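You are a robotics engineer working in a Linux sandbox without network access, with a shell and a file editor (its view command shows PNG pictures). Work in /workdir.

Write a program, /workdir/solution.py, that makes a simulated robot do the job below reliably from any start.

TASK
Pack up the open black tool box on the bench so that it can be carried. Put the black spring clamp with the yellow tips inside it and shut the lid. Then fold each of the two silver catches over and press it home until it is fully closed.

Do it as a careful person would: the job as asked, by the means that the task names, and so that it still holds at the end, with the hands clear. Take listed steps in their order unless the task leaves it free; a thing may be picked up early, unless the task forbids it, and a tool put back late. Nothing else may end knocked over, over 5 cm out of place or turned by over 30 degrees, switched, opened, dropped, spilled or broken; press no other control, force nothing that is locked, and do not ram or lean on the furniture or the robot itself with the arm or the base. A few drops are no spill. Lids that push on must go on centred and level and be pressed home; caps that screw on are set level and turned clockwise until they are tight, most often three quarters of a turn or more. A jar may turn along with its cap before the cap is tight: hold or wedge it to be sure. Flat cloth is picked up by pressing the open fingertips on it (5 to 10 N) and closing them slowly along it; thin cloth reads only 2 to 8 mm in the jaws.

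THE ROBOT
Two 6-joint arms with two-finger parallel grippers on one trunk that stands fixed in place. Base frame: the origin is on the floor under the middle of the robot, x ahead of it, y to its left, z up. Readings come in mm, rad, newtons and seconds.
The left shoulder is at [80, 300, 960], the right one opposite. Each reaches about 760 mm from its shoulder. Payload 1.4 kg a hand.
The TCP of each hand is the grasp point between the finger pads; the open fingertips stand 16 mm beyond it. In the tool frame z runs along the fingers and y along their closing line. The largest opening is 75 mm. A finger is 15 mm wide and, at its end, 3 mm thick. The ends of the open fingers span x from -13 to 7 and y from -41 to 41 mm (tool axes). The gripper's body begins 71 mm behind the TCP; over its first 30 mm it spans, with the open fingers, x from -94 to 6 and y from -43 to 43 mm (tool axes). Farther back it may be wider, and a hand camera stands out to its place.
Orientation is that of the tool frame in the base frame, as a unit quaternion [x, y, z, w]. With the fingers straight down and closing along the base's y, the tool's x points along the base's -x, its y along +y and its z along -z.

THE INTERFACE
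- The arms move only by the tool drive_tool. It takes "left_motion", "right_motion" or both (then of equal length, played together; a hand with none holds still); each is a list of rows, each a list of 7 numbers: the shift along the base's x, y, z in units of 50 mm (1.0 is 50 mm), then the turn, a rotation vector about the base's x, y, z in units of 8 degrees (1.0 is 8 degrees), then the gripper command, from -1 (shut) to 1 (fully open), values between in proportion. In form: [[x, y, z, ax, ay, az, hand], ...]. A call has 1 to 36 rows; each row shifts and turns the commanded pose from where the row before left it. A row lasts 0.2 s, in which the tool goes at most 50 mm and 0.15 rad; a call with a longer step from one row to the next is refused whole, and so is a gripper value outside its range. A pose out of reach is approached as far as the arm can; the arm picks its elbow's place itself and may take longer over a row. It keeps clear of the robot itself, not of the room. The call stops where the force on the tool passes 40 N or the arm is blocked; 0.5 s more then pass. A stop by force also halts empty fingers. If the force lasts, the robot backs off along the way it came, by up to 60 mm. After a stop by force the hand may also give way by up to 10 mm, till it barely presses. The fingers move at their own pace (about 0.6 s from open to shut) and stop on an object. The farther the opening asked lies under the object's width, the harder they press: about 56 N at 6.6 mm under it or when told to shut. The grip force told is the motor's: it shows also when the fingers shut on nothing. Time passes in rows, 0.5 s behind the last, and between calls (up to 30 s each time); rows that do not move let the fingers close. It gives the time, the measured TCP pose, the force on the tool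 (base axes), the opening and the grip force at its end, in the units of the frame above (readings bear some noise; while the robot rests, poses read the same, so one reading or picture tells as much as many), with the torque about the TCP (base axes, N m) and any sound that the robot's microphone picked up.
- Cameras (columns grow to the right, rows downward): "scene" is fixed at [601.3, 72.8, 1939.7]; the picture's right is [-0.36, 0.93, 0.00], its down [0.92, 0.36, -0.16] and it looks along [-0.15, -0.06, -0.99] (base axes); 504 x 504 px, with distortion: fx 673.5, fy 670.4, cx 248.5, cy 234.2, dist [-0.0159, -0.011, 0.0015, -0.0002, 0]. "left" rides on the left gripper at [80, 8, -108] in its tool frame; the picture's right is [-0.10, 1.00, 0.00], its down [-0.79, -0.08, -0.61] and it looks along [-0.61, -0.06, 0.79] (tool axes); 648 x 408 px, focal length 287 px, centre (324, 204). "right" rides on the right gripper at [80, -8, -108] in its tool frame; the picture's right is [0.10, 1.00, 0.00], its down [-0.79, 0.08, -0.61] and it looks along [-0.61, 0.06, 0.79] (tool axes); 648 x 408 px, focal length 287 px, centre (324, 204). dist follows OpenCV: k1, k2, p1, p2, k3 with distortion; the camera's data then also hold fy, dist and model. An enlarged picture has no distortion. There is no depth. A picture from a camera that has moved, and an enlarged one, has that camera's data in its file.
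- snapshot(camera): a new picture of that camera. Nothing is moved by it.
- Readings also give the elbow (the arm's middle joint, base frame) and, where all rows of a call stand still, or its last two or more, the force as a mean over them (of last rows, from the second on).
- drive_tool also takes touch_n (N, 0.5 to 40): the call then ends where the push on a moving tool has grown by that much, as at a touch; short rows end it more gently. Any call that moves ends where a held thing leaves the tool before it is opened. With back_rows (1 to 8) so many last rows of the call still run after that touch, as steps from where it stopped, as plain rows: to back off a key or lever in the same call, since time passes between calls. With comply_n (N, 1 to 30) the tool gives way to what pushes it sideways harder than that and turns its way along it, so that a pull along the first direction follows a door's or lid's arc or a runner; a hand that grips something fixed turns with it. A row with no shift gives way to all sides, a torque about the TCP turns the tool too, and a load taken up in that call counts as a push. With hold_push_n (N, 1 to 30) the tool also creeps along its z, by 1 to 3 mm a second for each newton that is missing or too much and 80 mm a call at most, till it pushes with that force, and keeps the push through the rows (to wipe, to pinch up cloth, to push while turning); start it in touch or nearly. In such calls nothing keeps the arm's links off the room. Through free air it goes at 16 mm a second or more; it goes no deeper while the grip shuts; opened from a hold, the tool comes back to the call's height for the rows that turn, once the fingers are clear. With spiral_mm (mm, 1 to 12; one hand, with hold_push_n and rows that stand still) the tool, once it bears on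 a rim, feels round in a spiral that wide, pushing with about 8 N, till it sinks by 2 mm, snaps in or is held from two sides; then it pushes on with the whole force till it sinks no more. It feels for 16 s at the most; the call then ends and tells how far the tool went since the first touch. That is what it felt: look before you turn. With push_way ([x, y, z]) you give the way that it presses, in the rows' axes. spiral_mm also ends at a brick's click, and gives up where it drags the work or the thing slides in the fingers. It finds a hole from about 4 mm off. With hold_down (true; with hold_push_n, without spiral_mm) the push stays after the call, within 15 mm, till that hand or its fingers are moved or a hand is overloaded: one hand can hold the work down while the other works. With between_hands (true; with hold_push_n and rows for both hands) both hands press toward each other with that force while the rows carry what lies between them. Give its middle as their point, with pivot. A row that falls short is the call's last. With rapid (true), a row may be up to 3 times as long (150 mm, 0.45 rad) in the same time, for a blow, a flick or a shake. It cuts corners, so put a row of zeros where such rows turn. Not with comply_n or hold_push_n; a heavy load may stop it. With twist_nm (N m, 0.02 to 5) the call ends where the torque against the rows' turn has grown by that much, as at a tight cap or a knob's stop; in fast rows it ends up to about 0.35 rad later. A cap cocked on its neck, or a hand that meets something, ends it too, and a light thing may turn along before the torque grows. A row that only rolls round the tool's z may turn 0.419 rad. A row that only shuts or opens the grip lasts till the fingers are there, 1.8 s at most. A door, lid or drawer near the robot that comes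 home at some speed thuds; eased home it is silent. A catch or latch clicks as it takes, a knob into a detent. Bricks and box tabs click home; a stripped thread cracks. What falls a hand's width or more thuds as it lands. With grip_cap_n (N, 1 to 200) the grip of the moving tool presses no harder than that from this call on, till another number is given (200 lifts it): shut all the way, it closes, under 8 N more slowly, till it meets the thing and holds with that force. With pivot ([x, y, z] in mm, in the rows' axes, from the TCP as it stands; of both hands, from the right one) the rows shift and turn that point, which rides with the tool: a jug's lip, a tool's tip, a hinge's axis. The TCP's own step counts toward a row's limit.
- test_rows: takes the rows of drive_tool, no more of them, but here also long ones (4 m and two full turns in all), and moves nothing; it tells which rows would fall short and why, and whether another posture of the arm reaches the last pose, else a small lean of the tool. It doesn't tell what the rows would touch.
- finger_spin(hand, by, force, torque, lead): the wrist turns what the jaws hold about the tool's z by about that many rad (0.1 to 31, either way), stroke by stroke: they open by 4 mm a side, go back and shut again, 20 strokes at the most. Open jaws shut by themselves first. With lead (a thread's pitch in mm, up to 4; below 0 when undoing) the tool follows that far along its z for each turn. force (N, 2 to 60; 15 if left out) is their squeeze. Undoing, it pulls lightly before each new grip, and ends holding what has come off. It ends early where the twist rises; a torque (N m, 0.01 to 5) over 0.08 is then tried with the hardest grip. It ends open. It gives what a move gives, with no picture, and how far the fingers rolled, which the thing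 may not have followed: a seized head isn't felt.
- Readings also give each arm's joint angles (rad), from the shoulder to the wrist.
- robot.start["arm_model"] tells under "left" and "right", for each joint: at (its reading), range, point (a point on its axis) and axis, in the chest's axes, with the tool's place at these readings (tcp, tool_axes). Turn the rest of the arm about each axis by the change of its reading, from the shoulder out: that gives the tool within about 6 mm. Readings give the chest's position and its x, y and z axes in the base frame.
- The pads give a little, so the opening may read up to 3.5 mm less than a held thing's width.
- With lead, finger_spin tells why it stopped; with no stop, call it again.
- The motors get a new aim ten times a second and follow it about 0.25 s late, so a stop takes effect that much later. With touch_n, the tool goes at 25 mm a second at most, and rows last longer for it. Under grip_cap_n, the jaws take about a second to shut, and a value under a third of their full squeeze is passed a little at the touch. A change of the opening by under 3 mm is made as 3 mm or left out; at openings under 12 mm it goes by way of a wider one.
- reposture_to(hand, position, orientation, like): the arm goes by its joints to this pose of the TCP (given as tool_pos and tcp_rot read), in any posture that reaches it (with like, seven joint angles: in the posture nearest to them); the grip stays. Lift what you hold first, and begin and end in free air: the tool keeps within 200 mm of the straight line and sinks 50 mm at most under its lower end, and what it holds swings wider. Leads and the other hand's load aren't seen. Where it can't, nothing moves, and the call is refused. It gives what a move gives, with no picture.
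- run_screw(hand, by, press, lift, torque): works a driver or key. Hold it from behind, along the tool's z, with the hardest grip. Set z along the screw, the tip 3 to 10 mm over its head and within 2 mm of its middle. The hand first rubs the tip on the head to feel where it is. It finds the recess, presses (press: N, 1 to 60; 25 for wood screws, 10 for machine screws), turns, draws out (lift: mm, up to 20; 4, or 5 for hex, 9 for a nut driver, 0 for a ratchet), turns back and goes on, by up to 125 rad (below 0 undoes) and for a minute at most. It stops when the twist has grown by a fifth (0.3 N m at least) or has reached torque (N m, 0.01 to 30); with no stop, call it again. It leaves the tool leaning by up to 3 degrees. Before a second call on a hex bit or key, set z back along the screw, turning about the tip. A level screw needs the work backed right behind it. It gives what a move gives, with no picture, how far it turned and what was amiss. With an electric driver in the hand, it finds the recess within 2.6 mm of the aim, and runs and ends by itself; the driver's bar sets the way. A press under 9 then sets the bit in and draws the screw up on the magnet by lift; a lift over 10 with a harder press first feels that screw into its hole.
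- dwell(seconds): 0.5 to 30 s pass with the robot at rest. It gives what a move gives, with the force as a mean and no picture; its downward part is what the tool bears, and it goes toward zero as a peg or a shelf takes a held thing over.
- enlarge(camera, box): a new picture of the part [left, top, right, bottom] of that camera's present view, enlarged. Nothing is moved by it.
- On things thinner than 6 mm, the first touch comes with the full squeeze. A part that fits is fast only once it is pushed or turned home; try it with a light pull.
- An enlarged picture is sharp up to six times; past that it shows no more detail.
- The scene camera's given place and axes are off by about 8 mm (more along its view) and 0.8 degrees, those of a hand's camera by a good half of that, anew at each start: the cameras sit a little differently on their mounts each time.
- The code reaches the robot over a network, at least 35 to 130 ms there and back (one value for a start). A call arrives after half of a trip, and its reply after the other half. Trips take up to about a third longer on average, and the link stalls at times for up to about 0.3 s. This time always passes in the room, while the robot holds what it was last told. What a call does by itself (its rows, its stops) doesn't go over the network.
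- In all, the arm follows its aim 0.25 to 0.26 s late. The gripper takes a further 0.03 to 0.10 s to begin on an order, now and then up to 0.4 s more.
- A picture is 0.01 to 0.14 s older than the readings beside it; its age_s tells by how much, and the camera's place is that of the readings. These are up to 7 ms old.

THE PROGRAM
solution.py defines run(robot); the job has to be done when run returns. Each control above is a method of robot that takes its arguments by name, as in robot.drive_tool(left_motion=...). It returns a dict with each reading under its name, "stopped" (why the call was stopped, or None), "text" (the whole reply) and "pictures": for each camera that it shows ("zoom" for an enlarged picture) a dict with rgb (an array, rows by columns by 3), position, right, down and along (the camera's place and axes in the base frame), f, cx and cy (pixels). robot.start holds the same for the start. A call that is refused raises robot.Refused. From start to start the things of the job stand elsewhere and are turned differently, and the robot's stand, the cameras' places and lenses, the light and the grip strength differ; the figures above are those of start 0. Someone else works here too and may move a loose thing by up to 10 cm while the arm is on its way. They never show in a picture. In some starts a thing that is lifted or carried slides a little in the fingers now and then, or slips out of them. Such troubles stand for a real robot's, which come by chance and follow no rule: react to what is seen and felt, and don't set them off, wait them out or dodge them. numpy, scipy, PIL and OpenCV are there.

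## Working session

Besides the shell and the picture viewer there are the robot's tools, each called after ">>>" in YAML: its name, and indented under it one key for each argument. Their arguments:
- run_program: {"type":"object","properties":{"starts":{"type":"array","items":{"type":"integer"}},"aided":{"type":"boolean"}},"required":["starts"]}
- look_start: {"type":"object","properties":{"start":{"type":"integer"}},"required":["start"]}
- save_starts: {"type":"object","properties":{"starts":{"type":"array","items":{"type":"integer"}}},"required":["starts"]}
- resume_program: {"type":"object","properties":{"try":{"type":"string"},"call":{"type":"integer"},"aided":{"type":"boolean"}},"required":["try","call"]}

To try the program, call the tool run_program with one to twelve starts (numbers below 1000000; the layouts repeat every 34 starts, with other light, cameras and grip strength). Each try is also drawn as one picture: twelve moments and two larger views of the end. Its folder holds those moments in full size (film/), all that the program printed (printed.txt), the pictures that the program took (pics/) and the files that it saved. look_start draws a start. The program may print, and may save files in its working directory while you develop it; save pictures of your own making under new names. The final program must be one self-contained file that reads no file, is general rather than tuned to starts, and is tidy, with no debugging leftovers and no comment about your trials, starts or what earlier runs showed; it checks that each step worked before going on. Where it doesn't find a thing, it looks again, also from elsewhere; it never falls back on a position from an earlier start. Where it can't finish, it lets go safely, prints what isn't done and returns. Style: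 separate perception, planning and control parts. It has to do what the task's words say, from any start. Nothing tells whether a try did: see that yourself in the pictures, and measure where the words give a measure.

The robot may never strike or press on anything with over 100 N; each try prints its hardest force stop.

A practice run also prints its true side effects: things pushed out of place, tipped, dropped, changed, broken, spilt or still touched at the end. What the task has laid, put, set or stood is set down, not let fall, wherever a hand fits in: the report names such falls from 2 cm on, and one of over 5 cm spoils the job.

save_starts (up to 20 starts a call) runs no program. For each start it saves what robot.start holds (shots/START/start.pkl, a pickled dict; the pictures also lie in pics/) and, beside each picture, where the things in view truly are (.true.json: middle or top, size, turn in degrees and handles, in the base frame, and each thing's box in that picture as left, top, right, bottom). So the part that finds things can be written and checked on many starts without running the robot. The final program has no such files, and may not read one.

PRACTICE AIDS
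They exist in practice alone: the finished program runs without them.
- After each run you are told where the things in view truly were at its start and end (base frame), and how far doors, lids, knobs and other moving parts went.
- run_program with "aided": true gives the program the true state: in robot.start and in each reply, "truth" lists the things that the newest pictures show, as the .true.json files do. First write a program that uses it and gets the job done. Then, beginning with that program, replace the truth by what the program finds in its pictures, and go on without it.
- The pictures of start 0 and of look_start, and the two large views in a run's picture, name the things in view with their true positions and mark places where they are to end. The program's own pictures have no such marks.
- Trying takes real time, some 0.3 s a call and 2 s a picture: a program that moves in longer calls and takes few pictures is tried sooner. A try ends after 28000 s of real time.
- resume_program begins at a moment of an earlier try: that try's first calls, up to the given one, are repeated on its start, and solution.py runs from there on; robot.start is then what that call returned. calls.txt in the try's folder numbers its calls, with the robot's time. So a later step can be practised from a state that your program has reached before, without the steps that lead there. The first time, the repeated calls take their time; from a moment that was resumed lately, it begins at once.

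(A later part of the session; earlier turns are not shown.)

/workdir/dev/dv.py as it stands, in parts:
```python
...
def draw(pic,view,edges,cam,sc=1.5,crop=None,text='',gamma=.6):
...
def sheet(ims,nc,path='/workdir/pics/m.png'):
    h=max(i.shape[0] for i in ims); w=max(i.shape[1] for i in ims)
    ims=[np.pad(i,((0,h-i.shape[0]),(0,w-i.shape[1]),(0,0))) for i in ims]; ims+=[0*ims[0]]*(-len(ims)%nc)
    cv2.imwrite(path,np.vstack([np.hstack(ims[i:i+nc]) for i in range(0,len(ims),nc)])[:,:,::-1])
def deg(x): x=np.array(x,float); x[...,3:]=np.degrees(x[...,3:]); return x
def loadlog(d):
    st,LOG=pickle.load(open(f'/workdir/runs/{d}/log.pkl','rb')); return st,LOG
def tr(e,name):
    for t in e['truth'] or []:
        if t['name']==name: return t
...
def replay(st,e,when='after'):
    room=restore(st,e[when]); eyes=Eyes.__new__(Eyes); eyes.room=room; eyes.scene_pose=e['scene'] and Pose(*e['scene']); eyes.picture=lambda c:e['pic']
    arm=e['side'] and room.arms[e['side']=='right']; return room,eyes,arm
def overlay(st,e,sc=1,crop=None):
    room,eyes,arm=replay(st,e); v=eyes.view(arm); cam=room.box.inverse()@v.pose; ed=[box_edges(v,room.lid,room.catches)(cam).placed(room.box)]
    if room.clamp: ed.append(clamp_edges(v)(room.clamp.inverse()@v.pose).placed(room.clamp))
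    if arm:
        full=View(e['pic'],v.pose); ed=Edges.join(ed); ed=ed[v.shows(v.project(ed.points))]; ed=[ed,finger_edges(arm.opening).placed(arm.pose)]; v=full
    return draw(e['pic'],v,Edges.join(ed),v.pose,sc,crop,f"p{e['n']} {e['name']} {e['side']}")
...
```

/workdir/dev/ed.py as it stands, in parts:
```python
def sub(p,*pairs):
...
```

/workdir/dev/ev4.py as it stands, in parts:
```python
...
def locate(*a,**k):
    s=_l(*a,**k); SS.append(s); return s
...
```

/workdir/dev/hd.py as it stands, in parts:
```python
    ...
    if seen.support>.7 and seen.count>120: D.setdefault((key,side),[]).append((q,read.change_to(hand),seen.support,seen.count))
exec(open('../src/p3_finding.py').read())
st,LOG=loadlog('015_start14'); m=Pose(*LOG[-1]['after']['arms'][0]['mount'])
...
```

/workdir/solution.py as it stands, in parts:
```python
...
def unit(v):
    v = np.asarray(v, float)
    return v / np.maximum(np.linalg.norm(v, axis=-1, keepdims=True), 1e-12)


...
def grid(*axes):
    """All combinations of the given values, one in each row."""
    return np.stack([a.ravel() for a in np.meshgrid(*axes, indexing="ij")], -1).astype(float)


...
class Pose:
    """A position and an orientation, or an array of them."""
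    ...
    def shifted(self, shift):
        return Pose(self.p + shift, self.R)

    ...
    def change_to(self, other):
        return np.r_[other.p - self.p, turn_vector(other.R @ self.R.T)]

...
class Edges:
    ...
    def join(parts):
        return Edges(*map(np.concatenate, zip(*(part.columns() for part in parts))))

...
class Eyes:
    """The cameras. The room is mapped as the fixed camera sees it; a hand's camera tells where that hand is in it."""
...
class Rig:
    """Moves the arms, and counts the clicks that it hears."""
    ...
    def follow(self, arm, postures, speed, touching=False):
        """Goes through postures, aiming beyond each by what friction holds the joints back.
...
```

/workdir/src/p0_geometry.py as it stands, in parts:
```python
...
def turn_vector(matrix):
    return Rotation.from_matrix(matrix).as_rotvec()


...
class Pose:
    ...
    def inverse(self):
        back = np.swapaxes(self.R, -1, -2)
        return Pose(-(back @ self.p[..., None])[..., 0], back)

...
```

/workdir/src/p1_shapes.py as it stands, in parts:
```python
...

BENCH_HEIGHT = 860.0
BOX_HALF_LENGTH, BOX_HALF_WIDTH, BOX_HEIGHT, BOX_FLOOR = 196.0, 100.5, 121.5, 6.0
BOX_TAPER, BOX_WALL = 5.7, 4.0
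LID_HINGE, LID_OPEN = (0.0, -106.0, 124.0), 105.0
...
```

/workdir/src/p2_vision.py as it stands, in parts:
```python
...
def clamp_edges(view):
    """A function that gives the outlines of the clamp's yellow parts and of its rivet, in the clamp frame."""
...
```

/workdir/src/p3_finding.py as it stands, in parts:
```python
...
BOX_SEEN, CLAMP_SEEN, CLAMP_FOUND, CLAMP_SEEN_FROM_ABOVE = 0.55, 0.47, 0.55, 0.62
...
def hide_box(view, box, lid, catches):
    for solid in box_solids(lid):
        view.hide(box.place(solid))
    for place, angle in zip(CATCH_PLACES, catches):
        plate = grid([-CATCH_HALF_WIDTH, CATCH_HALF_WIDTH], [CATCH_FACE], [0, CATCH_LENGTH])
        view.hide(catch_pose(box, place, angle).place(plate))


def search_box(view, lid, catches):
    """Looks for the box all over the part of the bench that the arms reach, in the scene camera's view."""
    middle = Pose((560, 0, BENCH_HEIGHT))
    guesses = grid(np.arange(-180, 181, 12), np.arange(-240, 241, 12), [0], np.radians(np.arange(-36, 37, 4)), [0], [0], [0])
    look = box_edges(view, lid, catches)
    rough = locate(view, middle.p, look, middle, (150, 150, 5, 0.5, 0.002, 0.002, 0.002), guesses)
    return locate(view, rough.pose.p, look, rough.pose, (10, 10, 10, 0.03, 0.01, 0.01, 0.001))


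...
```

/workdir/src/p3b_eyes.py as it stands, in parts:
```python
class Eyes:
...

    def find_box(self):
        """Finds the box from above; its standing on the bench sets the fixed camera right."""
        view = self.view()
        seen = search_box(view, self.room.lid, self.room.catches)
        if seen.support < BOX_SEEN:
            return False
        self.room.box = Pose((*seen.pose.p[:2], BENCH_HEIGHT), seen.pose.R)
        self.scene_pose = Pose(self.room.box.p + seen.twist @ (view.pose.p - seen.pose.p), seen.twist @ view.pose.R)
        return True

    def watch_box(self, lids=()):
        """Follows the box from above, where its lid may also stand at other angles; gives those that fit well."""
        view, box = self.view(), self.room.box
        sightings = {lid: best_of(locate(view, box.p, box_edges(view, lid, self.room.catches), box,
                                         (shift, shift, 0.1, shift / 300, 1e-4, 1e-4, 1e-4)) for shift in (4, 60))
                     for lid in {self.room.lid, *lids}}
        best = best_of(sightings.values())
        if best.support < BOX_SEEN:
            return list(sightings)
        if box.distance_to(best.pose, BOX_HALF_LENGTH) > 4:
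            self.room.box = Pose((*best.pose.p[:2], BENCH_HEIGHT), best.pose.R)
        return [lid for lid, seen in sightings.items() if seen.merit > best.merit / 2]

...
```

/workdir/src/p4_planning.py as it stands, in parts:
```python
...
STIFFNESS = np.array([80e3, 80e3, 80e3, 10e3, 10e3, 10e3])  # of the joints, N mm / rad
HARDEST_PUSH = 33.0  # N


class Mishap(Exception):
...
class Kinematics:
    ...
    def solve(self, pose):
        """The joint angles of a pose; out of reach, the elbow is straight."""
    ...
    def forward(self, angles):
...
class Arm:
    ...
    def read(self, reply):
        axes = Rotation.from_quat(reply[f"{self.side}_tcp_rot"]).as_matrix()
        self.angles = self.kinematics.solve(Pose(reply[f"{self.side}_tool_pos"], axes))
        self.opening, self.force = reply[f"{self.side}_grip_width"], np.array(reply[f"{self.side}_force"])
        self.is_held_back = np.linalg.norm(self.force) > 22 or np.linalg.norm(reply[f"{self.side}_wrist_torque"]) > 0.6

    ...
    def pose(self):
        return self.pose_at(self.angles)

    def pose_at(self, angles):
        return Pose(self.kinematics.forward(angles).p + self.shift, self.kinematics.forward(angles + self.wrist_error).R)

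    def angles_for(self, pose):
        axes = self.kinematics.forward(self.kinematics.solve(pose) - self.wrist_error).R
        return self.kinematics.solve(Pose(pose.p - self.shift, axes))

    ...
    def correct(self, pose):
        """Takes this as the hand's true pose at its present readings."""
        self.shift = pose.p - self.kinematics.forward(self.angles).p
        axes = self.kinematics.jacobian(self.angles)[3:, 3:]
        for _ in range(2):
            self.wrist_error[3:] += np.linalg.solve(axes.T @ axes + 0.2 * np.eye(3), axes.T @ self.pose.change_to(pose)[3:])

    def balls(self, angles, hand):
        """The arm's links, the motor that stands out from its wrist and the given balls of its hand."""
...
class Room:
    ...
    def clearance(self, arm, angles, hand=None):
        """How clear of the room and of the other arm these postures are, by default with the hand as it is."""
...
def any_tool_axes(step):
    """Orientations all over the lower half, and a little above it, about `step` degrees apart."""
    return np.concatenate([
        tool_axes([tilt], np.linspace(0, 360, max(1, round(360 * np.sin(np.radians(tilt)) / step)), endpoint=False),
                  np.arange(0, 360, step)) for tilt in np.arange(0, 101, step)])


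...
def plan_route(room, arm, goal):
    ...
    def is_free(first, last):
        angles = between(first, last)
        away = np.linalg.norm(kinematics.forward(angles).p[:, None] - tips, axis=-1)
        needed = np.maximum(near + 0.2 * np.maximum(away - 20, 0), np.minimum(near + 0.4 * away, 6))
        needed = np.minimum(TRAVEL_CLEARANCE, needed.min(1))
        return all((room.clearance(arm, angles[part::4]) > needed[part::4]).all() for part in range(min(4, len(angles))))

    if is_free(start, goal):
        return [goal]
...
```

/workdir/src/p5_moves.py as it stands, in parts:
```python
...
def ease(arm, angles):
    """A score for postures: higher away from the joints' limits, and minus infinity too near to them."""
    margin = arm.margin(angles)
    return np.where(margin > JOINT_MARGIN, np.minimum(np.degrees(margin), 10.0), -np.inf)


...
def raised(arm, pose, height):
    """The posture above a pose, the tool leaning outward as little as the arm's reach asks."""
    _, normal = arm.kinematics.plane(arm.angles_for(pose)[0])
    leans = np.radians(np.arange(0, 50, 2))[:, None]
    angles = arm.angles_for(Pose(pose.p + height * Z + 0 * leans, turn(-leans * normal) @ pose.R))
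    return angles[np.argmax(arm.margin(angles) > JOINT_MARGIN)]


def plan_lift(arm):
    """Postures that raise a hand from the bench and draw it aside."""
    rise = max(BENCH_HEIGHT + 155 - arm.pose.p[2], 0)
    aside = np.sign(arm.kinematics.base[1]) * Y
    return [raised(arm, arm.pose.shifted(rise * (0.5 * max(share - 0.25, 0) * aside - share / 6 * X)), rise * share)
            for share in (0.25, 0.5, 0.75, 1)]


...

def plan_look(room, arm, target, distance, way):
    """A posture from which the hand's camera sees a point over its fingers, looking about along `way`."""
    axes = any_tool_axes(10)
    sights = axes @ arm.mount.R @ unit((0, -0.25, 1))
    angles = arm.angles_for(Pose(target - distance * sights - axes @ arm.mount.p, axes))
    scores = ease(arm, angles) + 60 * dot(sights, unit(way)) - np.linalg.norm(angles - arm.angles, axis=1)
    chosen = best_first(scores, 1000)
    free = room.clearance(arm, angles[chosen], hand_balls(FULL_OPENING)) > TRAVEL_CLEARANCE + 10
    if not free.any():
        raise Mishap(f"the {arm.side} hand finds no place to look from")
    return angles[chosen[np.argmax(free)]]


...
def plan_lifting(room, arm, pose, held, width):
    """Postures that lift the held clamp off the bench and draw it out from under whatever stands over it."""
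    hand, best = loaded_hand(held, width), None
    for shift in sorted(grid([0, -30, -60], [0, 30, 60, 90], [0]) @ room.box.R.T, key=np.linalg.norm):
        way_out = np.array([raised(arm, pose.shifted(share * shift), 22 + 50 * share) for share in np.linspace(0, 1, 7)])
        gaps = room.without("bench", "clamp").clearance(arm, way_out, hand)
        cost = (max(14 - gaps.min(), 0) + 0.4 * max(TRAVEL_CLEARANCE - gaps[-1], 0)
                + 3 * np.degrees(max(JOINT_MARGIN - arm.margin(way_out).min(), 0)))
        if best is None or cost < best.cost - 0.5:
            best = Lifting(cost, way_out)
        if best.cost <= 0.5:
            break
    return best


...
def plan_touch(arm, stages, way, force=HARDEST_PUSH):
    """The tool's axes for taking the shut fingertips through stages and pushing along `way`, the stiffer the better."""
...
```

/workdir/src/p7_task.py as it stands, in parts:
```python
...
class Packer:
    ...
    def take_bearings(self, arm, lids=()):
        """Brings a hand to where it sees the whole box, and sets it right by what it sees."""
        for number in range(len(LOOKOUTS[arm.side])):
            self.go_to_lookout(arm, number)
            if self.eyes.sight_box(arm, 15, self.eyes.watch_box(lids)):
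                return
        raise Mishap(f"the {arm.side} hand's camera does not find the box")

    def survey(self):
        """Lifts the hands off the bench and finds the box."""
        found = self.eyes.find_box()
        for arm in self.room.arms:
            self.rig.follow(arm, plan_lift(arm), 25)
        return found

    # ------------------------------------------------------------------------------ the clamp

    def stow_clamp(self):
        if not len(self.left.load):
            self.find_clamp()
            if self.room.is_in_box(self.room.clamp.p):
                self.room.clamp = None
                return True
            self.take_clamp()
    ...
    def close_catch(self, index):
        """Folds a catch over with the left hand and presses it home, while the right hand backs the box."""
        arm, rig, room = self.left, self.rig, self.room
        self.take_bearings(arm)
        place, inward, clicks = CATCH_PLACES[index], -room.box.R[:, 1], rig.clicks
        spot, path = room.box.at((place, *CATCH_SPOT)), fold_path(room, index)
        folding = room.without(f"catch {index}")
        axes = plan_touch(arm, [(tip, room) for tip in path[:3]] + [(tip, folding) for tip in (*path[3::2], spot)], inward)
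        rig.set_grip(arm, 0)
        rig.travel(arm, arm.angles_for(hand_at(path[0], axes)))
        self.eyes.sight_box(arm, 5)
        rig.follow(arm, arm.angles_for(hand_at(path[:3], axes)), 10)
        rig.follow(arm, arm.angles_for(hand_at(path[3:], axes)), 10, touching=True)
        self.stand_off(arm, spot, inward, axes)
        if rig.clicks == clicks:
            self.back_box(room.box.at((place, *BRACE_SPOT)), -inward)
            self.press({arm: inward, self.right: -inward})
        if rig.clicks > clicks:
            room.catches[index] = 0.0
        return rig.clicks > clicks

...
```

```bash
cd /workdir/dev; export OMP_NUM_THREADS=1; cat > /tmp/x.py <<'E'
from ed import sub
sub('p1_shapes.py',("BENCH_HEIGHT = 860.0\n","BENCH_HEIGHT = 860.0\nWORK_MIDDLE = np.array([560.0, 0.0, BENCH_HEIGHT])  # of the part of the bench that both arms reach\n"))
sub('p3_finding.py',
(('    """Looks for the box all over','    look = box_edges'),'''    """Looks for the box all over the part of the bench that the arms reach."""
    middle, yaws = Pose(WORK_MIDDLE), np.radians(np.arange(-36, 37, 4))
    guesses = grid(np.arange(-180, 181, 12), np.arange(-240, 241, 12), [0], yaws, [0], [0], [0])
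'''))
sub('p3b_eyes.py',
(('    def find_box(self):','    def watch_box'),'''    def find_box(self, arm=None):
        """Searches a new view for the box. Its standing on the bench sets the fixed camera right."""
        view = self.view(arm)
        seen = search_box(view, self.room.lid, self.room.catches)
        if seen.support < BOX_SEEN or seen.count < 100:
            return False
        self.room.box = Pose((*seen.pose.p[:2], BENCH_HEIGHT), seen.pose.R)
        if not arm:
            self.scene_pose = Pose(self.room.box.p + seen.twist @ (view.pose.p - seen.pose.p), seen.twist @ view.pose.R)
        return True

'''))
sub('p4_planning.py',
("""        return Pose(self.kinematics.forward(angles).p + self.shift, self.kinematics.forward(angles + self.wrist_error).R)
""","""        forward = self.kinematics.forward
        return Pose(forward(angles).p + self.shift, forward(angles + self.wrist_error).R)
"""),
("""        for _ in range(2):
            self.wrist_error[3:] += np.linalg.solve(axes.T @ axes + 0.2 * np.eye(3), axes.T @ self.pose.change_to(pose)[3:])
""","""        for _ in range(2):
            twist = self.pose.change_to(pose)[3:]
            self.wrist_error[3:] += np.linalg.solve(axes.T @ axes + 0.2 * np.eye(3), axes.T @ twist)
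"""),
("""        return all((room.clearance(arm, angles[part::4]) > needed[part::4]).all() for part in range(min(4, len(angles))))
""","""        return all((room.clearance(arm, angles[part::4]) > needed[part::4]).all()
                   for part in range(min(4, len(angles))))
"""),
("HARDEST_PUSH = 33.0  # N\n","HARDEST_PUSH = 33.0  # N\nSIGHT = unit((0, -0.25, 1))  # in a hand camera's axes: the middle of what it sees over the fingers\n"))
sub('p5_moves.py',
("""    sights = axes @ arm.mount.R @ unit((0, -0.25, 1))
""","""    sights = axes @ arm.mount.R @ SIGHT
"""),
("def plan_look(room",'''def plan_glance(arm, target):
    """A posture well above where a hand is, in which its camera faces a point."""
    axes, place = any_tool_axes(10), np.r_[arm.pose.p[:2], BENCH_HEIGHT + 250]
    angles = arm.angles_for(Pose(np.tile(place, (len(axes), 1)), axes))
    facing = axes @ arm.mount.R @ SIGHT @ unit(target - place)
    return angles[np.argmax(ease(arm, angles) + 60 * facing - np.linalg.norm(angles - arm.angles, axis=1))]


def plan_look(room'''),
("""        way_out = np.array([raised(arm, pose.shifted(share * shift), 22 + 50 * share) for share in np.linspace(0, 1, 7)])
""","""        way_out = np.array([raised(arm, pose.shifted(share * shift), 22 + 50 * share) for share in np.arange(7) / 6])
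"""))
sub('p7_task.py',
(('    def survey(self):','    # ------------------------------------------------------------------------------ the clamp'),
'''    def survey(self):
        """Lifts the hands off the bench and finds the box: from above, or else with the left hand's camera."""
        found = self.eyes.find_box()
        for arm in self.room.arms:
            self.rig.follow(arm, plan_lift(arm), 25)
        if found or self.eyes.find_box():
            return True
        self.rig.follow(self.left, [plan_glance(self.left, WORK_MIDDLE)], 25)
        return self.eyes.find_box(self.left)

'''),
("""        axes = plan_touch(arm, [(tip, room) for tip in path[:3]] + [(tip, folding) for tip in (*path[3::2], spot)], inward)
""","""        stages = [(tip, room) for tip in path[:3]] + [(tip, folding) for tip in (*path[3::2], spot)]
        axes = plan_touch(arm, stages, inward)
"""))
E
PYTHONPATH=.:$PYTHONPATH python3 /tmp/x.py; cd ..; cat > build.sh <<'E'
#!/bin/bash
# usage: build.sh [extra dev files appended]
cd /workdir; cat src/p*.py "$@" | python3 -c "import re,sys; print(re.sub(r'\n{4,}', '\n\n\n', sys.stdin.read()).strip())" > solution.py; python3 -c "import ast;ast.parse(open('solution.py').read())"
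E
./build.sh; awk 'length>120' solution.py; grep -n -B3 -A1 '^# ====' solution.py | head -60; cd dev; python3 - <<'E'
from dv import *
for d in ['028_start0','028_start1','028_start14','028_start28','028_start9','027_start23','027_start25','027_start30']:
    st,LOG=loadlog(d); e=[e for e in LOG if e['name']=='sight_box'][0]
    room,eyes,arm=replay(st,e,'before'); b=room.box; t=time.time(); r=eyes.find_box(arm); print(d,r,deg(b.change_to(room.box)),round(time.time()-t,1))
E
```

```text
13-import numpy as np
14-from scipy.spatial.transform import Rotation
15-
16:# =============================================================================== geometry
17-
--
104-        return np.linalg.norm(change[:3]) + radius * np.linalg.norm(change[3:])
105-
106-
107:# ================================================================================= shapes
108-
--
156-    return np.vstack([resample(line, 9)[0] for line in lines] + [(0, y, CLAMP_LEVEL, 10) for y in (-6, 6)])
157-
158-
159:# ============================================================================= perception
160-
--
663-        view = self.view(arm)
664-        fit = fit_model(view, clamp_edges(view), lambda x: slid(x).inverse() @ arm.mount, (4, 1.5, 4, 0.08, 0.1, 0.08))
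665-        return slid(fit.x) if fit.support > CLAMP_SEEN and fit.count > 40 else None
666:# =============================================================================== planning
667-
--
1252-                                radii * np.sin(np.radians(turns))] + (0, *CATCH_HINGE))
1253-
1254-
1255:# ================================================================================ control
1256-
--
1403-        self.play(steps)
1404-
1405-
1406:# =================================================================================== task
1407-
028_start0 True [ -2.1 -18.8   0.    0.    0.   -0.6] 0.8
028_start1 True [ 11.4 -14.7   0.    0.    0.    1.5] 0.5
028_start14 False [0. 0. 0. 0. 0. 0.] 0.6
028_start28 True [-15.5   3.7   0.    0.    0.    0.8] 0.7
028_start9 True [ -5.4 -26.7   0.    0.    0.    3.5] 0.5
027_start23 True [-0.1  1.6  0.   0.   0.  -1. ] 0.6
027_start25 True [-9.2  4.9  0.   0.   0.   1.6] 0.4
027_start30 True [ 0.1 10.5  0.   0.   0.  -1.2] 0.7
```

```bash
cd /workdir; cat > build.sh <<'E'
#!/bin/bash
# usage: build.sh [extra dev files appended]
cd /workdir; python3 -c "import sys; print('\n\n\n'.join(open(f).read().strip() for f in sys.argv[1:]))" src/p*.py "$@" > solution.py; python3 -c "import ast;ast.parse(open('solution.py').read())"
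E
cat dev/log.py - > dev/force_box.py <<'E'

_fb = Eyes.find_box
Eyes.find_box = lambda self, arm=None: bool(arm) and _fb(self, arm)
_fol0 = Rig.follow
Rig.follow = lambda self, *a, **k: (_fol0 if self.room.box else _follow)(self, *a, **k)
E
./build.sh dev/force_box.py
```

```text
(no output)
```

>>> run_program:
  starts: [100,116]
  aided: true

```text
start 100: the program ran to its end; ended at 410 s after 192 calls; force stops 0; side effects: none; picture: runs/030_start100/film.png
truly, at the start (base frame, mm): spring clamp middle [574.0, 113.0, 872.0], turned -173.0 degrees; tool box middle [520.0, -85.0, 921.0], turned 180.0 degrees; tool box lid middle [520.0, -259.0, 1079.0], turned to 105.0 degrees (shut 0.0, open 105.0); tool box left catch middle [632.0, 55.0, 939.0], turned to 100.0 degrees (shut 0.0, open 100.0); tool box right catch middle [408.0, 55.0, 939.0], turned to 100.0 degrees (shut 0.0, open 100.0); a tuning peg middle [433.0, -415.0, 939.0], turned to -0.0 degrees (shut -180.0, open 180.0); low e tuning peg middle [433.0, -465.0, 939.0], turned to -180.0 degrees (shut -180.0, open 180.0); microfibre cloth middle [365.0, -557.0, 863.0], its own corners [[437.0, -637.0, 863.0], [444.0, -490.0, 866.0], [297.0, -480.0, 866.0], [290.0, -627.0, 864.0]], 100% lying open; top e tuning peg middle [547.0, -465.0, 939.0], turned to 0.0 degrees (shut -180.0, open 180.0); cork neck rest middle [490.0, -630.0, 893.0], turned 90.0 degrees; marker pen middle [680.0, 100.0, 869.0], turned 90.0 degrees
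truly, at the end (base frame, mm): tool box middle [535.0, -87.0, 921.0], turned -178.0 degrees; tool box lid middle [535.0, -83.0, 1026.0], turned to -0.0 degrees (shut 0.0, open 105.0); tool box left catch middle [643.0, 30.0, 986.0], turned to 0.0 degrees (shut 0.0, open 100.0); tool box right catch middle [419.0, 22.0, 986.0], turned to 0.0 degrees (shut 0.0, open 100.0); d tuning peg middle [433.0, -365.0, 939.0], turned to 90.0 degrees (shut -180.0, open 180.0); a tuning peg middle [433.0, -415.0, 939.0], turned to -0.0 degrees (shut -180.0, open 180.0); low e tuning peg middle [433.0, -465.0, 939.0], turned to -180.0 degrees (shut -180.0, open 180.0); marker pen middle [695.0, 102.0, 868.0], turned 90.0 degrees; g tuning peg middle [547.0, -365.0, 939.0], turned to 0.0 degrees (shut -180.0, open 180.0); b tuning peg middle [547.0, -415.0, 939.0], turned to -90.0 degrees (shut -180.0, open 180.0)
truly, parts that move: tool box lid turns from 0 (shut) to 105 (open) degrees: 105 at the start, -0 to 105 on the way, -0 at the end; tool box left catch turns from 0 (shut) to 100 (open) degrees: 100 at the start, -0 to 100 on the way, 0 at the end; tool box right catch turns from 0 (shut) to 100 (open) degrees: 100 at the start, -0 to 100 on the way, 0 at the end; a tuning peg turns from -180 (shut) to 180 (open) degrees: -0 at the start, -0 to -0 on the way, -0 at the end; low e tuning peg turns from -180 (shut) to 180 (open) degrees: -180 at the start, -180 to -180 on the way, -180 at the end; top e tuning peg turns from -180 (shut) to 180 (open) degrees: 0 at the start, 0 to 0 on the way, 0 at the end; guitar low e string slides from 0 (shut) to 3 (open) mm: -0 at the start, -0 to -0 on the way, -0 at the end; guitar a string slides from 0 (shut) to 3 (open) mm: -0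 at the start, -0 to -0 on the way, -0 at the end

start 116: the program ran to its end; ended at 18 s after 12 calls; force stops 0; side effects: none; picture: runs/030_start116/film.png
truly, at the start (base frame, mm): spring clamp middle [590.0, 146.0, 872.0], turned 11.0 degrees; tool box middle [620.0, -35.0, 921.0], turned 180.0 degrees; tool box lid middle [620.0, -209.0, 1079.0], turned to 105.0 degrees (shut 0.0, open 105.0); tool box left catch middle [732.0, 105.0, 939.0], turned to 100.0 degrees (shut 0.0, open 100.0); tool box right catch middle [508.0, 105.0, 939.0], turned to 100.0 degrees (shut 0.0, open 100.0); low e tuning peg middle [533.0, -415.0, 939.0], turned to -180.0 degrees (shut -180.0, open 180.0); microfibre cloth middle [465.0, -507.0, 863.0], its own corners [[537.0, -587.0, 863.0], [544.0, -440.0, 866.0], [397.0, -430.0, 866.0], [390.0, -577.0, 864.0]], 100% lying open; b tuning peg middle [647.0, -365.0, 939.0], turned to -90.0 degrees (shut -180.0, open 180.0); top e tuning peg middle [647.0, -415.0, 939.0], turned to 0.0 degrees (shut -180.0, open 180.0); cork neck rest middle [590.0, -580.0, 893.0], turned 90.0 degrees; label printer plug middle [750.0, -180.0, 872.0], turned 90.0 degrees; marker pen middle [780.0, 150.0, 869.0], turned 90.0 degrees
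truly, at the end (base frame, mm): spring clamp middle [590.0, 146.0, 872.0], turned 11.0 degrees; tool box middle [620.0, -35.0, 921.0], turned 180.0 degrees; tool box lid middle [620.0, -209.0, 1079.0], turned to 105.0 degrees (shut 0.0, open 105.0); tool box left catch middle [732.0, 105.0, 939.0], turned to 100.0 degrees (shut 0.0, open 100.0); tool box right catch middle [508.0, 105.0, 939.0], turned to 100.0 degrees (shut 0.0, open 100.0); a tuning peg middle [533.0, -365.0, 939.0], turned to -0.0 degrees (shut -180.0, open 180.0); d tuning peg middle [533.0, -315.0, 939.0], turned to 90.0 degrees (shut -180.0, open 180.0); low e tuning peg middle [533.0, -415.0, 939.0], turned to -180.0 degrees (shut -180.0, open 180.0); microfibre cloth middle [465.0, -507.0, 863.0], its own corners [[537.0, -587.0, 863.0], [544.0, -440.0, 866.0], [397.0, -430.0, 866.0], [390.0, -577.0, 864.0]], 100% lying open; b tuning peg middle [647.0, -365.0, 939.0], turned to -90.0 degrees (shut -180.0, open 180.0); g tuning peg middle [647.0, -315.0, 939.0], turned to 0.0 degrees (shut -180.0, open 180.0); top e tuning peg middle [647.0, -415.0, 939.0], turned to 0.0 degrees (shut -180.0, open 180.0); plectrum middle [429.0, -639.0, 861.0], turned -130.0 degrees; cork neck rest middle [590.0, -580.0, 893.0], turned 90.0 degrees; plectrum middle [461.0, -678.0, 861.0], turned 160.0 degrees; label printer plug middle [750.0, -180.0, 872.0], turned 90.0 degrees
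truly, parts that move: tool box lid turns from 0 (shut) to 105 (open) degrees: 105 at the start, 105 to 105 on the way, 105 at the end; tool box left catch turns from 0 (shut) to 100 (open) degrees: 100 at the start, 100 to 100 on the way, 100 at the end; tool box right catch turns from 0 (shut) to 100 (open) degrees: 100 at the start, 100 to 100 on the way, 100 at the end; low e tuning peg turns from -180 (shut) to 180 (open) degrees: -180 at the start, -180 to -180 on the way, -180 at the end; b tuning peg turns from -180 (shut) to 180 (open) degrees: -90 at the start, -90 to -90 on the way, -90 at the end; top e tuning peg turns from -180 (shut) to 180 (open) degrees: 0 at the start, 0 to 0 on the way, 0 at the end; a tuning peg turns from -180 (shut) to 180 (open) degrees: -0 at the start, -0 to -0 on the way, -0 at the end; d tuning peg turns from -180 (shut) to 180 (open) degrees: 90 at the start, 90 to 90 on the way, 90 at the end
Not done: finding the tool box (it did not take).
Not done: putting the clamp in the box (a step before it is not done).
Not done: shutting the lid (a step before it is not done).
Not done: closing the near catch (a step before it is not done).
Not done: closing the far catch (a step before it is not done).
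```

```bash
cd /workdir/dev; python3 sm.py 030 | cut -c1-700; cut -c1-230 ../runs/030_start100/dbg.txt | sed 's/TRUE box.*100.0\]//' | grep -v "follow\|grip " | head -50; grep find_box ../runs/030_start116/dbg.txt | cut -c1-120; python3 - <<'E'
from dv import *
st,LOG=loadlog('030_start116'); sheet([LOG[0]['pic']['rgb'],loadlog('030_start100')[1][0]['pic']['rgb']],2)
E
```

```text
start100 T g[-17 22] L  22 ['stopped in row 8 (left hand): the held thing left the tool; the commanded  !a move was cut short (stopped in row 8 (left hand):  BACK T g[-39 -33] no:sight_clamp !the clamp is no longer where it was') BACK T g[31 -22] no:sight_clamp !the clamp is no longer where it was') BACK T g[-18 -24] no:sight_clamp !the clamp is no longer where it was') BACK T g[-39 -33] no:sight_clamp !the clamp is no longer where it was') BACK T g[-58 -37] no:sight_clamp !the clamp is no longer where it was') BACK T g[31 -21] no:sight_clamp !the clamp is no longer where it was') BACK T g[-18 -24] L lid p5 K c0 K c1 box+5-2 Kb end | fb.81 wb.77 fc.83 sc.49 hp.54 
start116 no:find_box no:find_box no:find_box end | fb.39 Not done: finding the tool box (it did not take).
Not done: putting the clamp in the box (a step before it is not done).
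Not done: shutting the lid (a step before it is not done).
Not done: closing th
[0] survey
  [4/p1] find_box left -> True [(0.81, 145, 36), (0.79, 142, 34)] hand+=[0. 0. 0. 0. 0. 0.]  0.7s
[4] stow_clamp
[4] find_clamp
[4] take_bearings left
  [6/p2] watch_box  -> [105.0] [(0.78, 493, 154), (0.44, 487, 9)]   0.3s
  [7/p3] sight_box left -> True lid 105.0 [(0.93, 204, 89)] hand+=[10.1  8.2 -0.7  0.3 -2.4 -3.4]  0.2s
  [8/p4] find_clamp  -> True [(0.91, 94, 18), (0.92, 94, 18), (0.47, 107, 2)]   clamp err [-1.  -1.2  0.5] 2.2s
[8] take_clamp
[8] reach_for_clamp
    grasp site [-17.  22.] lean 0 tilt 42 clamp [ 44.3 217.5   0. ] -173 litter 8
  [11/p5] sight_box left -> False lid 105.0 [(0.9, 56, 49)] hand+=[0. 0. 0. 0. 0. 0.]  clamp err [-1.  -1.2  0.5] 0.1s
  [11/p5] sight_clamp left -> True [(0.9, 56, 49), (0.6, 93, 16), (0.59, 93, 15)] hand+=[ 0.   0.  -2.9 -0.1  0.3 -0. ]  clamp err [-0.7  0.4  0.9] 1.2s
  [13/p6] sight_box left -> False lid 105.0 [(0.74, 43, 28)] hand+=[0. 0. 0. 0. 0. 0.]  clamp err [-0.7  0.4  0.9] 0.1s
  [13/p6] sight_clamp left -> True [(0.7, 109, 38), (0.7, 110, 38), (0.74, 43, 28)] hand+=[ 0.   0.   2.2  0.  -0.   0. ]  clamp err [ 0.7 -0.5  0.5] 1.0s
  [15/p7] sight_box left -> False lid 105.0 [(0.99, 19, 27)] hand+=[0. 0. 0. 0. 0. 0.]  clamp err [ 0.7 -0.5  0.5] 0.1s
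  [15/p7] sight_clamp left -> True [(0.77, 106, 53), (0.77, 106, 53), (0.99, 19, 27)] hand+=[ 0.   0.   0.6  0.2 -0.1  0. ]  clamp err [ 0.9 -0.4  0.3] 1.1s
[19] lay_clamp
  [20/p8] held_pose left -> [ 4.1  5.3  4.3  1.6 -4.8  4.6] [(0.58, 61, 15)] hand+=[0. 0. 0. 0. 0. 0.]  0.1s
   !! call 22 ['stopped in row 8 (left hand): the held thing left the tool; the commanded pose is now the measured one']
  raised in lay_clamp: Mishap('a move was cut short (stopped in row 8 (left hand): the held thing left the tool; the commanded pose is now the measured one)')
  raised in stow_clamp: Mishap('a move was cut short (stopped in row 8 (left hand): the held thing left the tool; the commanded pose is now the measured one)')
[22] draw_back
[22] stow_clamp
[22] find_clamp
[22] take_bearings left
  [24/p9] watch_box  -> [105.0] [(0.78, 493, 152), (0.78, 493, 152)]   0.4s
  [25/p10] sight_box left -> True lid 105.0 [(0.89, 275, 107)] hand+=[-2.2 -1.6 -3.4 -0.3 -0.1 -0.2]  0.2s
  [26/p11] find_clamp  -> True [(0.83, 106, 15), (0.83, 106, 15), (0.45, 104, 1)]   clamp err [-1.9  0.1 -1. ] 2.1s
[26] take_clamp
[26] reach_for_clamp
    grasp site [-39. -33.] lean -4 tilt 42 clamp [ 95.5 211.1   0. ] -163 litter 18
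  [29/p12] sight_box left -> False lid 105.0 [(0.59, 39, 20)] hand+=[0. 0. 0. 0. 0. 0.]  clamp err [-1.9  0.1 -1. ] 0.1s
  [29/p12] sight_clamp left -> False [(0.59, 39, 20), (0.55, 73, 13), (0.47, 73, 3)] hand+=[0. 0. 0. 0. 0. 0.]  clamp err [-1.9  0.1 -1. ] 0.9s
  raised in reach_for_clamp: Mishap('the clamp is no longer where it was')
  raised in take_clamp: Mishap('the clamp is no longer where it was')
  raised in stow_clamp: Mishap('the clamp is no longer where it was')
[29] draw_back
[29] stow_clamp
[29] find_clamp
[29] take_bearings left
  [31/p13] watch_box  -> [105.0] [(0.77, 493, 150), (0.77, 493, 150)]   clamp err [-1.9  0.1 -1. ] 0.4s
  [32/p14] sight_box left -> True lid 105.0 [(0.92, 214, 88)] hand+=[2.2 1.4 2.  0.  0.1 0.1]  clamp err [-1.9  0.1 -1. ] 0.2s
  [33/p15] find_clamp  -> True [(0.83, 106, 15), (0.83, 106, 15), (0.47, 104, 2)]   clamp err [-1.8 -0.1 -0.8] 2.0s
[33] take_clamp
[33] reach_for_clamp
    grasp site [ 31. -22.] lean -16 tilt 26 clamp [ 95.5 210.9   0. ] -163 litter 17
  [36/p16] sight_box left -> False lid 105.0 [(0.8, 99, 67)] hand+=[0. 0. 0. 0. 0. 0.]  clamp err [-1.8 -0.1 -0.8] 0.1s
  [36/p16] sight_clamp left -> False [(0.8, 99, 67), (0.45, 57, 2), (0.39, 88, -2)] hand+=[0. 0. 0. 0. 0. 0.]  clamp err [-1.8 -0.1 -0.8] 1.1s
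  raised in reach_for_clamp: Mishap('the clamp is no longer where it was')
  [4/p1] find_box left -> False [(0.39, 229, -4), (0.38, 230, -6)] hand+=[0. 0. 0. 0. 0. 0.] TRUE box [620. -35.] 180.0 
  [8/p2] find_box left -> False [(0.53, 183, 12), (0.48, 184, 7)] hand+=[0. 0. 0. 0. 0. 0.] TRUE box [620. -35.] 180.0 [
  [12/p3] find_box left -> False [(0.46, 198, 4), (0.4, 197, -2)] hand+=[0. 0. 0. 0. 0. 0.] TRUE box [620. -35.] 180.0 [
```

View /workdir/pics/m.png

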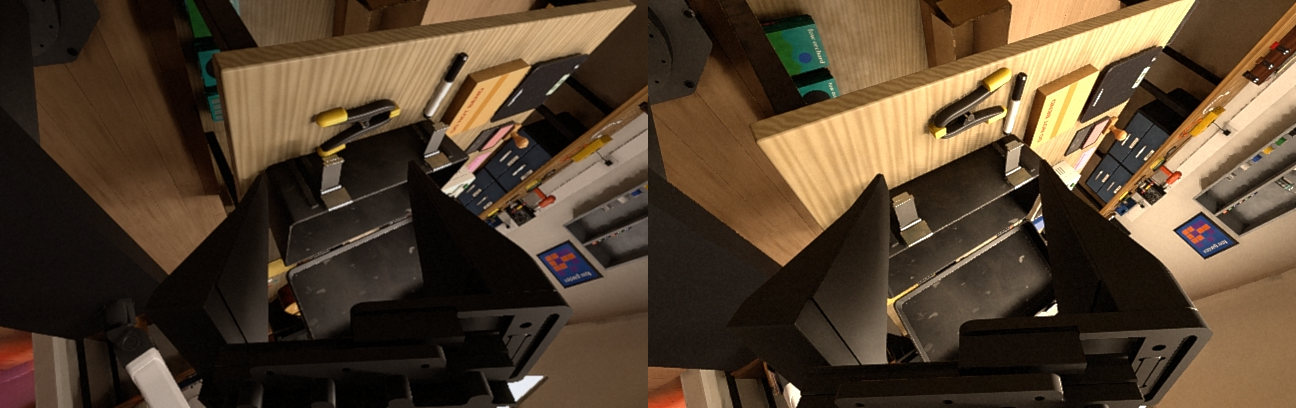

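```bash
cd /workdir/dev; cut -c1-230 ../runs/030_start100/dbg.txt | sed 's/TRUE box.*100.0\]//' | grep "sight_clamp\|grasp site\|held_pose\|grip l 0" | tail -n +8; python3 - <<'E'
from dv import *
st,LOG=loadlog('030_start100')
es=[e for e in LOG if e['name']=='sight_clamp'][3:9]
sheet([overlay(st,e,0.9) for e in es],2)
E
```

```text
  [29/p12] sight_clamp left -> False [(0.59, 39, 20), (0.55, 73, 13), (0.47, 73, 3)] hand+=[0. 0. 0. 0. 0. 0.]  clamp err [-1.9  0.1 -1. ] 0.9s
    grasp site [ 31. -22.] lean -16 tilt 26 clamp [ 95.5 210.9   0. ] -163 litter 17
  [36/p16] sight_clamp left -> False [(0.8, 99, 67), (0.45, 57, 2), (0.39, 88, -2)] hand+=[0. 0. 0. 0. 0. 0.]  clamp err [-1.8 -0.1 -0.8] 1.1s
    grasp site [-18. -24.] lean -12 tilt 30 clamp [ 95.5 211.    0. ] -163 litter 19
  [43/p20] sight_clamp left -> True [(0.76, 51, 48), (0.57, 72, 8), (0.3, 100, -9)] hand+=[ 0.   0.  -5.9  0.   0.2 -0. ]  clamp err [ 0.8  1.3 -3.3] 1.1s
  [45/p21] sight_clamp left -> False [(0.71, 38, 33), (0.48, 90, 6), (0.44, 90, 1)] hand+=[0. 0. 0. 0. 0. 0.]  clamp err [ 0.8  1.3 -3.3] 1.1s
    grasp site [-39. -33.] lean -4 tilt 42 clamp [ 95.4 210.9   0. ] -163 litter 17
  [53/p25] sight_clamp left -> True [(0.65, 42, 28), (0.5, 71, 4), (0.42, 127, 0)] hand+=[  0.    0.  -13.4   0.1   0.2  -0. ]  clamp err [ 1.2  1.1 -1.7] 0.9s
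  [55/p26] sight_clamp left -> True [(0.55, 79, 10), (0.0, 0, 0), (0.41, 75, -1)] hand+=[ 0.  0.  4.  0. -0.  0.]  clamp err [-4.1  5.1 -5.4] 0.9s
  [57/p27] sight_clamp left -> False [(0.55, 95, 13), (0.45, 93, 3), (0.0, 0, 0)] hand+=[0. 0. 0. 0. 0. 0.]  clamp err [-4.1  5.1 -5.4] 0.9s
    grasp site [-58. -37.] lean 0 tilt 42 clamp [ 95.4 211.1   0. ] -163 litter 19
  [65/p31] sight_clamp left -> False [(0.74, 43, 38), (0.42, 83, 0), (0.34, 106, -7)] hand+=[0. 0. 0. 0. 0. 0.]  clamp err [-1.9  0.1 -1. ] 1.0s
    grasp site [ 31. -21.] lean -12 tilt 24 clamp [ 95.5 211.2   0. ] -163 litter 18
  [72/p35] sight_clamp left -> True [(0.78, 98, 65), (0.48, 60, 3), (0.44, 92, 2)] hand+=[ 0.   0.  -1.1  0.   0.1  0. ]  clamp err [ 1.3 -2.3 -1.6] 1.0s
  [74/p36] sight_clamp left -> True [(0.72, 85, 55), (0.49, 54, 4), (0.41, 90, -1)] hand+=[ 0.   0.  -0.2 -0.   0.1  0. ]  clamp err [ 3.2 -6.7 -3.9] 0.9s
  [76/p37] sight_clamp left -> True [(0.83, 64, 68), (0.49, 49, 4), (0.4, 89, -2)] hand+=[ 0.   0.   7.3  0.1 -0.   0. ]  clamp err [ 9.2 -6.9 -4.2] 0.9s
  [78/p38] sight_clamp left -> False [(0.77, 82, 64), (0.45, 54, 1), (0.39, 92, -2)] hand+=[0. 0. 0. 0. 0. 0.]  clamp err [ 9.2 -6.9 -4.2] 0.9s
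    grasp site [-18. -24.] lean -12 tilt 30 clamp [ 95.5 211.    0. ] -163 litter 19
  [86/p42] sight_clamp left -> True [(0.76, 47, 44), (0.55, 72, 7), (0.45, 103, 3)] hand+=[ 0.   0.  -7.   0.   0.2 -0. ]  clamp err [ 0.6  1.6 -3.7] 0.9s
  [88/p43] sight_clamp left -> True [(0.64, 39, 25), (0.47, 90, 5), (0.48, 90, 5)] hand+=[ 0.   0.  -6.9 -0.   0.2 -0. ]  clamp err [ 2.4  1.9 -0.7] 0.9s
  [90/p44] sight_clamp left -> True [(0.49, 81, 6), (0.47, 83, 5), (0.43, 79, 2)] hand+=[ 0.   0.   1.3 -0.   0.1 -0. ]  clamp err [ 3.   2.4 -1.5] 0.8s
    [93] grip l 0 -> 15.3
  [95/p45] held_pose left -> [-5.1 -4.3 -0.3  6.3 -5.  -5.8] [(0.54, 61, 11)] hand+=[0. 0. 0. 0. 0. 0.]  0.1s
  [100/p47] held_pose left -> [ 0.5 -0.4  0.2  2.2  2.1 -1.1] [(0.78, 59, 31)] hand+=[0. 0. 0. 0. 0. 0.]  0.1s
    [118] grip l 0 -> 0.0
    [134] grip l 0 -> 0.0
    [164] grip l 0 -> 0.0
```

View /workdir/pics/m.png

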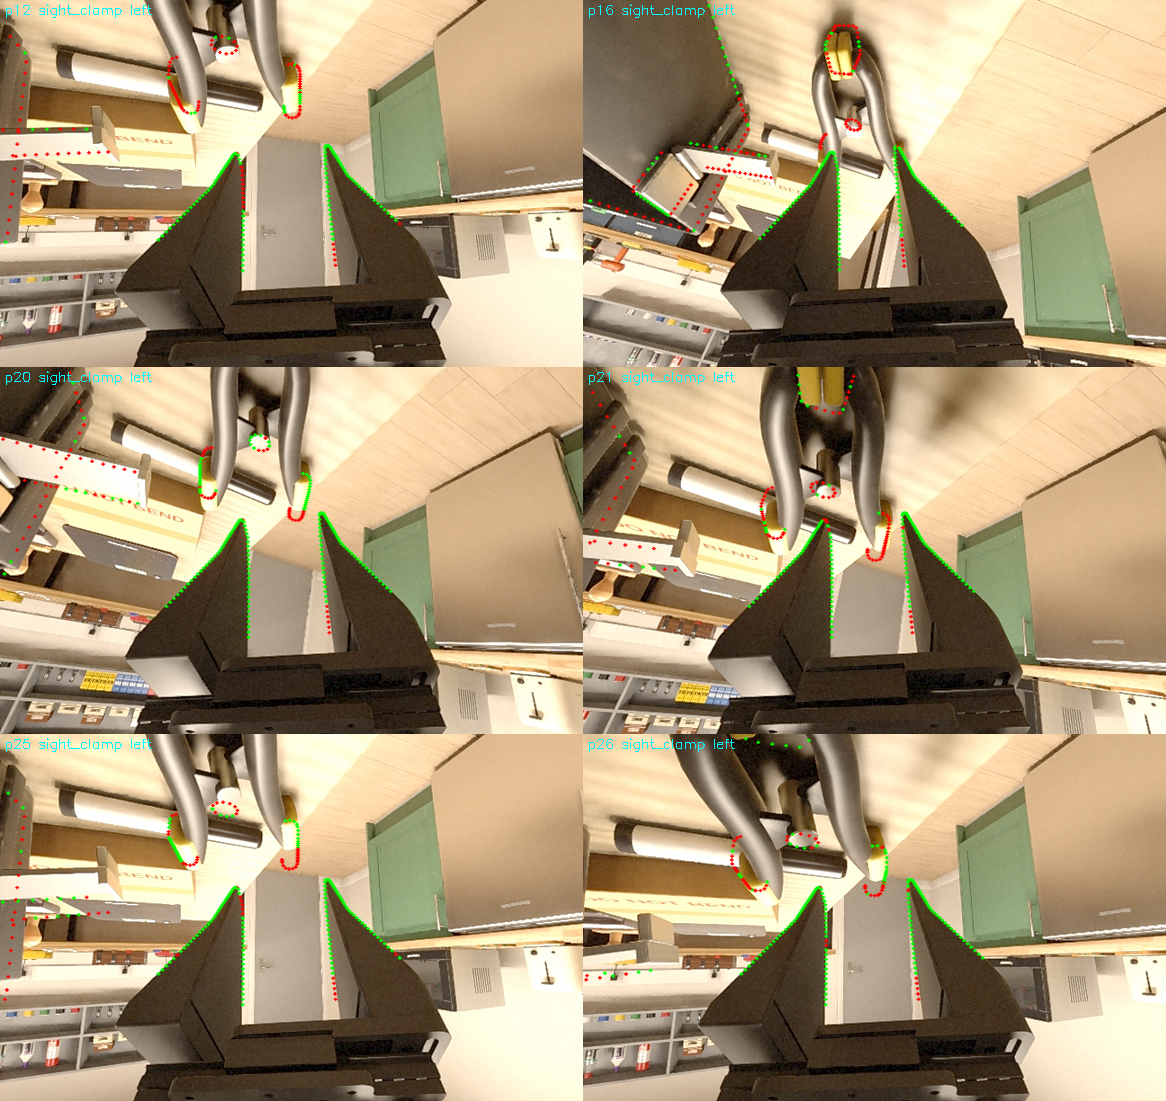

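```bash
cd /workdir/dev; export OMP_NUM_THREADS=1; cat > /tmp/a.py <<'E'
from dv import *
st,LOG=loadlog('030_start100')
ims=[]
for e in [e for e in LOG if e['name']=='sight_clamp'][3:]:
    room,eyes,arm=replay(st,e,'before'); v=eyes.view(arm); hide_box(v,room.box,room.lid,room.catches)
    a=locate(v,arm.pose.p,clamp_edges(v),room.clamp,(8,8,6,.06,.012,.012,.001))
    b=locate(v,room.clamp.p,clamp_edges(v),room.clamp,(8,8,8,.06,.08,.08,.001))
    t=tr(e,'spring clamp')
    print(e['n'],t and t['centre'],round(a.support,2),a.count,deg(room.clamp.change_to(a.pose))[[0,1,2,5]],'|',round(b.support,2),b.count,deg(room.clamp.change_to(b.pose))[[0,1,2,5]],np.degrees(turn_vector(b.twist)))
    cam=b.pose.inverse()@Pose(room.clamp.p+b.twist@(v.pose.p-room.clamp.p),b.twist@v.pose.R)
    if e['n'] in(12,16,21,27,31,38): ims.append(draw(e['pic'],v,clamp_edges(v)(cam),cam,1.5,(170,0,430,220),str(e['n']),gamma=1))
sheet(ims,3)
E
PYTHONPATH=.:$PYTHONPATH python3 /tmp/a.py
```

```text
12 [617.0, 149.0, 872.0] 0.47 73 [-0.1  2.1  4.9 -3.2] | 0.64 69 [ 3.7  0.5  4.  -1.8] [3.5 5.1 0. ]
16 [617.0, 149.0, 872.0] 0.45 57 [ 4.1 -0.9  0.4 -0.3] | 0.59 53 [ 3.3 -1.2  4.6  0.9] [ 5.5  3.1 -0. ]
20 [617.0, 149.0, 872.0] 0.57 72 [ 2.6  1.3  5.9 -2.4] | 0.65 70 [ 4.5 -2.4  4.6 -0.6] [7.6 1.8 0. ]
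21 [617.0, 149.0, 872.0] 0.43 90 [-0.3  2.5  6.2  0.3] | 0.69 85 [ 3.  -1.1 -0.7  2.9] [ 8.2  6.3 -0. ]
25 [617.0, 149.0, 872.0] 0.5 71 [ 3.1  1.1 13.4 -0.9] | 0.56 73 [ 5.   2.2  6.  -2.5] [1.3 5.  0. ]
26 [617.0, 149.0, 872.0] 0.55 79 [-5.2  4.  -4.  -3.6] | 0.62 73 [-0.3  1.6 -5.9  0. ] [11.6  4.9  0. ]
27 [617.0, 149.0, 872.0] 0.45 93 [-5.2 -1.4  0.8  1.2] | 0.67 83 [ 5.4 -3.  -3.2  4.4] [ 7.6  6.3 -0. ]
31 [617.0, 149.0, 872.0] 0.42 83 [ 3.8  2.1  4.5 -2. ] | 0.65 81 [ 0.7 -1.7  8.  -3. ] [10.9  3.8  0. ]
35 [617.0, 149.0, 872.0] 0.49 54 [ 1.3 -0.2  3.3  1.4] | 0.71 51 [ 2.8 -4.1  5.6  1.3] [ 8.4  5.  -0. ]
36 [617.0, 149.0, 872.0] 0.48 54 [ 1.8 -4.4  0.3 -2.3] | 0.59 42 [ 0.7 -0.6 -0.6  1.1] [ 5.4  1.5 -0. ]
37 [617.0, 149.0, 872.0] 0.49 49 [ 6.  -0.3 -7.3 -0.3] | 0.56 50 [ 6.1 -0.9 -6.  -0.6] [3.9 1.8 0. ]
38 [617.0, 149.0, 872.0] 0.45 54 [ 2.8 -1.7 -1.  -1.1] | 0.45 57 [ 0.9 -2.6 -1.9 -1.2] [ 3.7 -1.   0. ]
42 [617.0, 149.0, 872.0] 0.55 72 [ 2.4  1.5  7.  -2.8] | 0.66 71 [ 6.6 -0.3  5.4 -1.5] [3.9 5.  0. ]
43 [617.0, 149.0, 872.0] 0.48 90 [1.8 0.3 6.9 3. ] | 0.65 84 [ 3.3 -1.1 -0.9  2.8] [ 6.9  5.6 -0. ]
44 [617.0, 149.0, 872.0] 0.46 82 [ 1.3  0.7 -1.4 -0.7] | 0.52 83 [ 3.4  1.4 -2.2 -0. ] [-1.1  2.5  0. ]
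```

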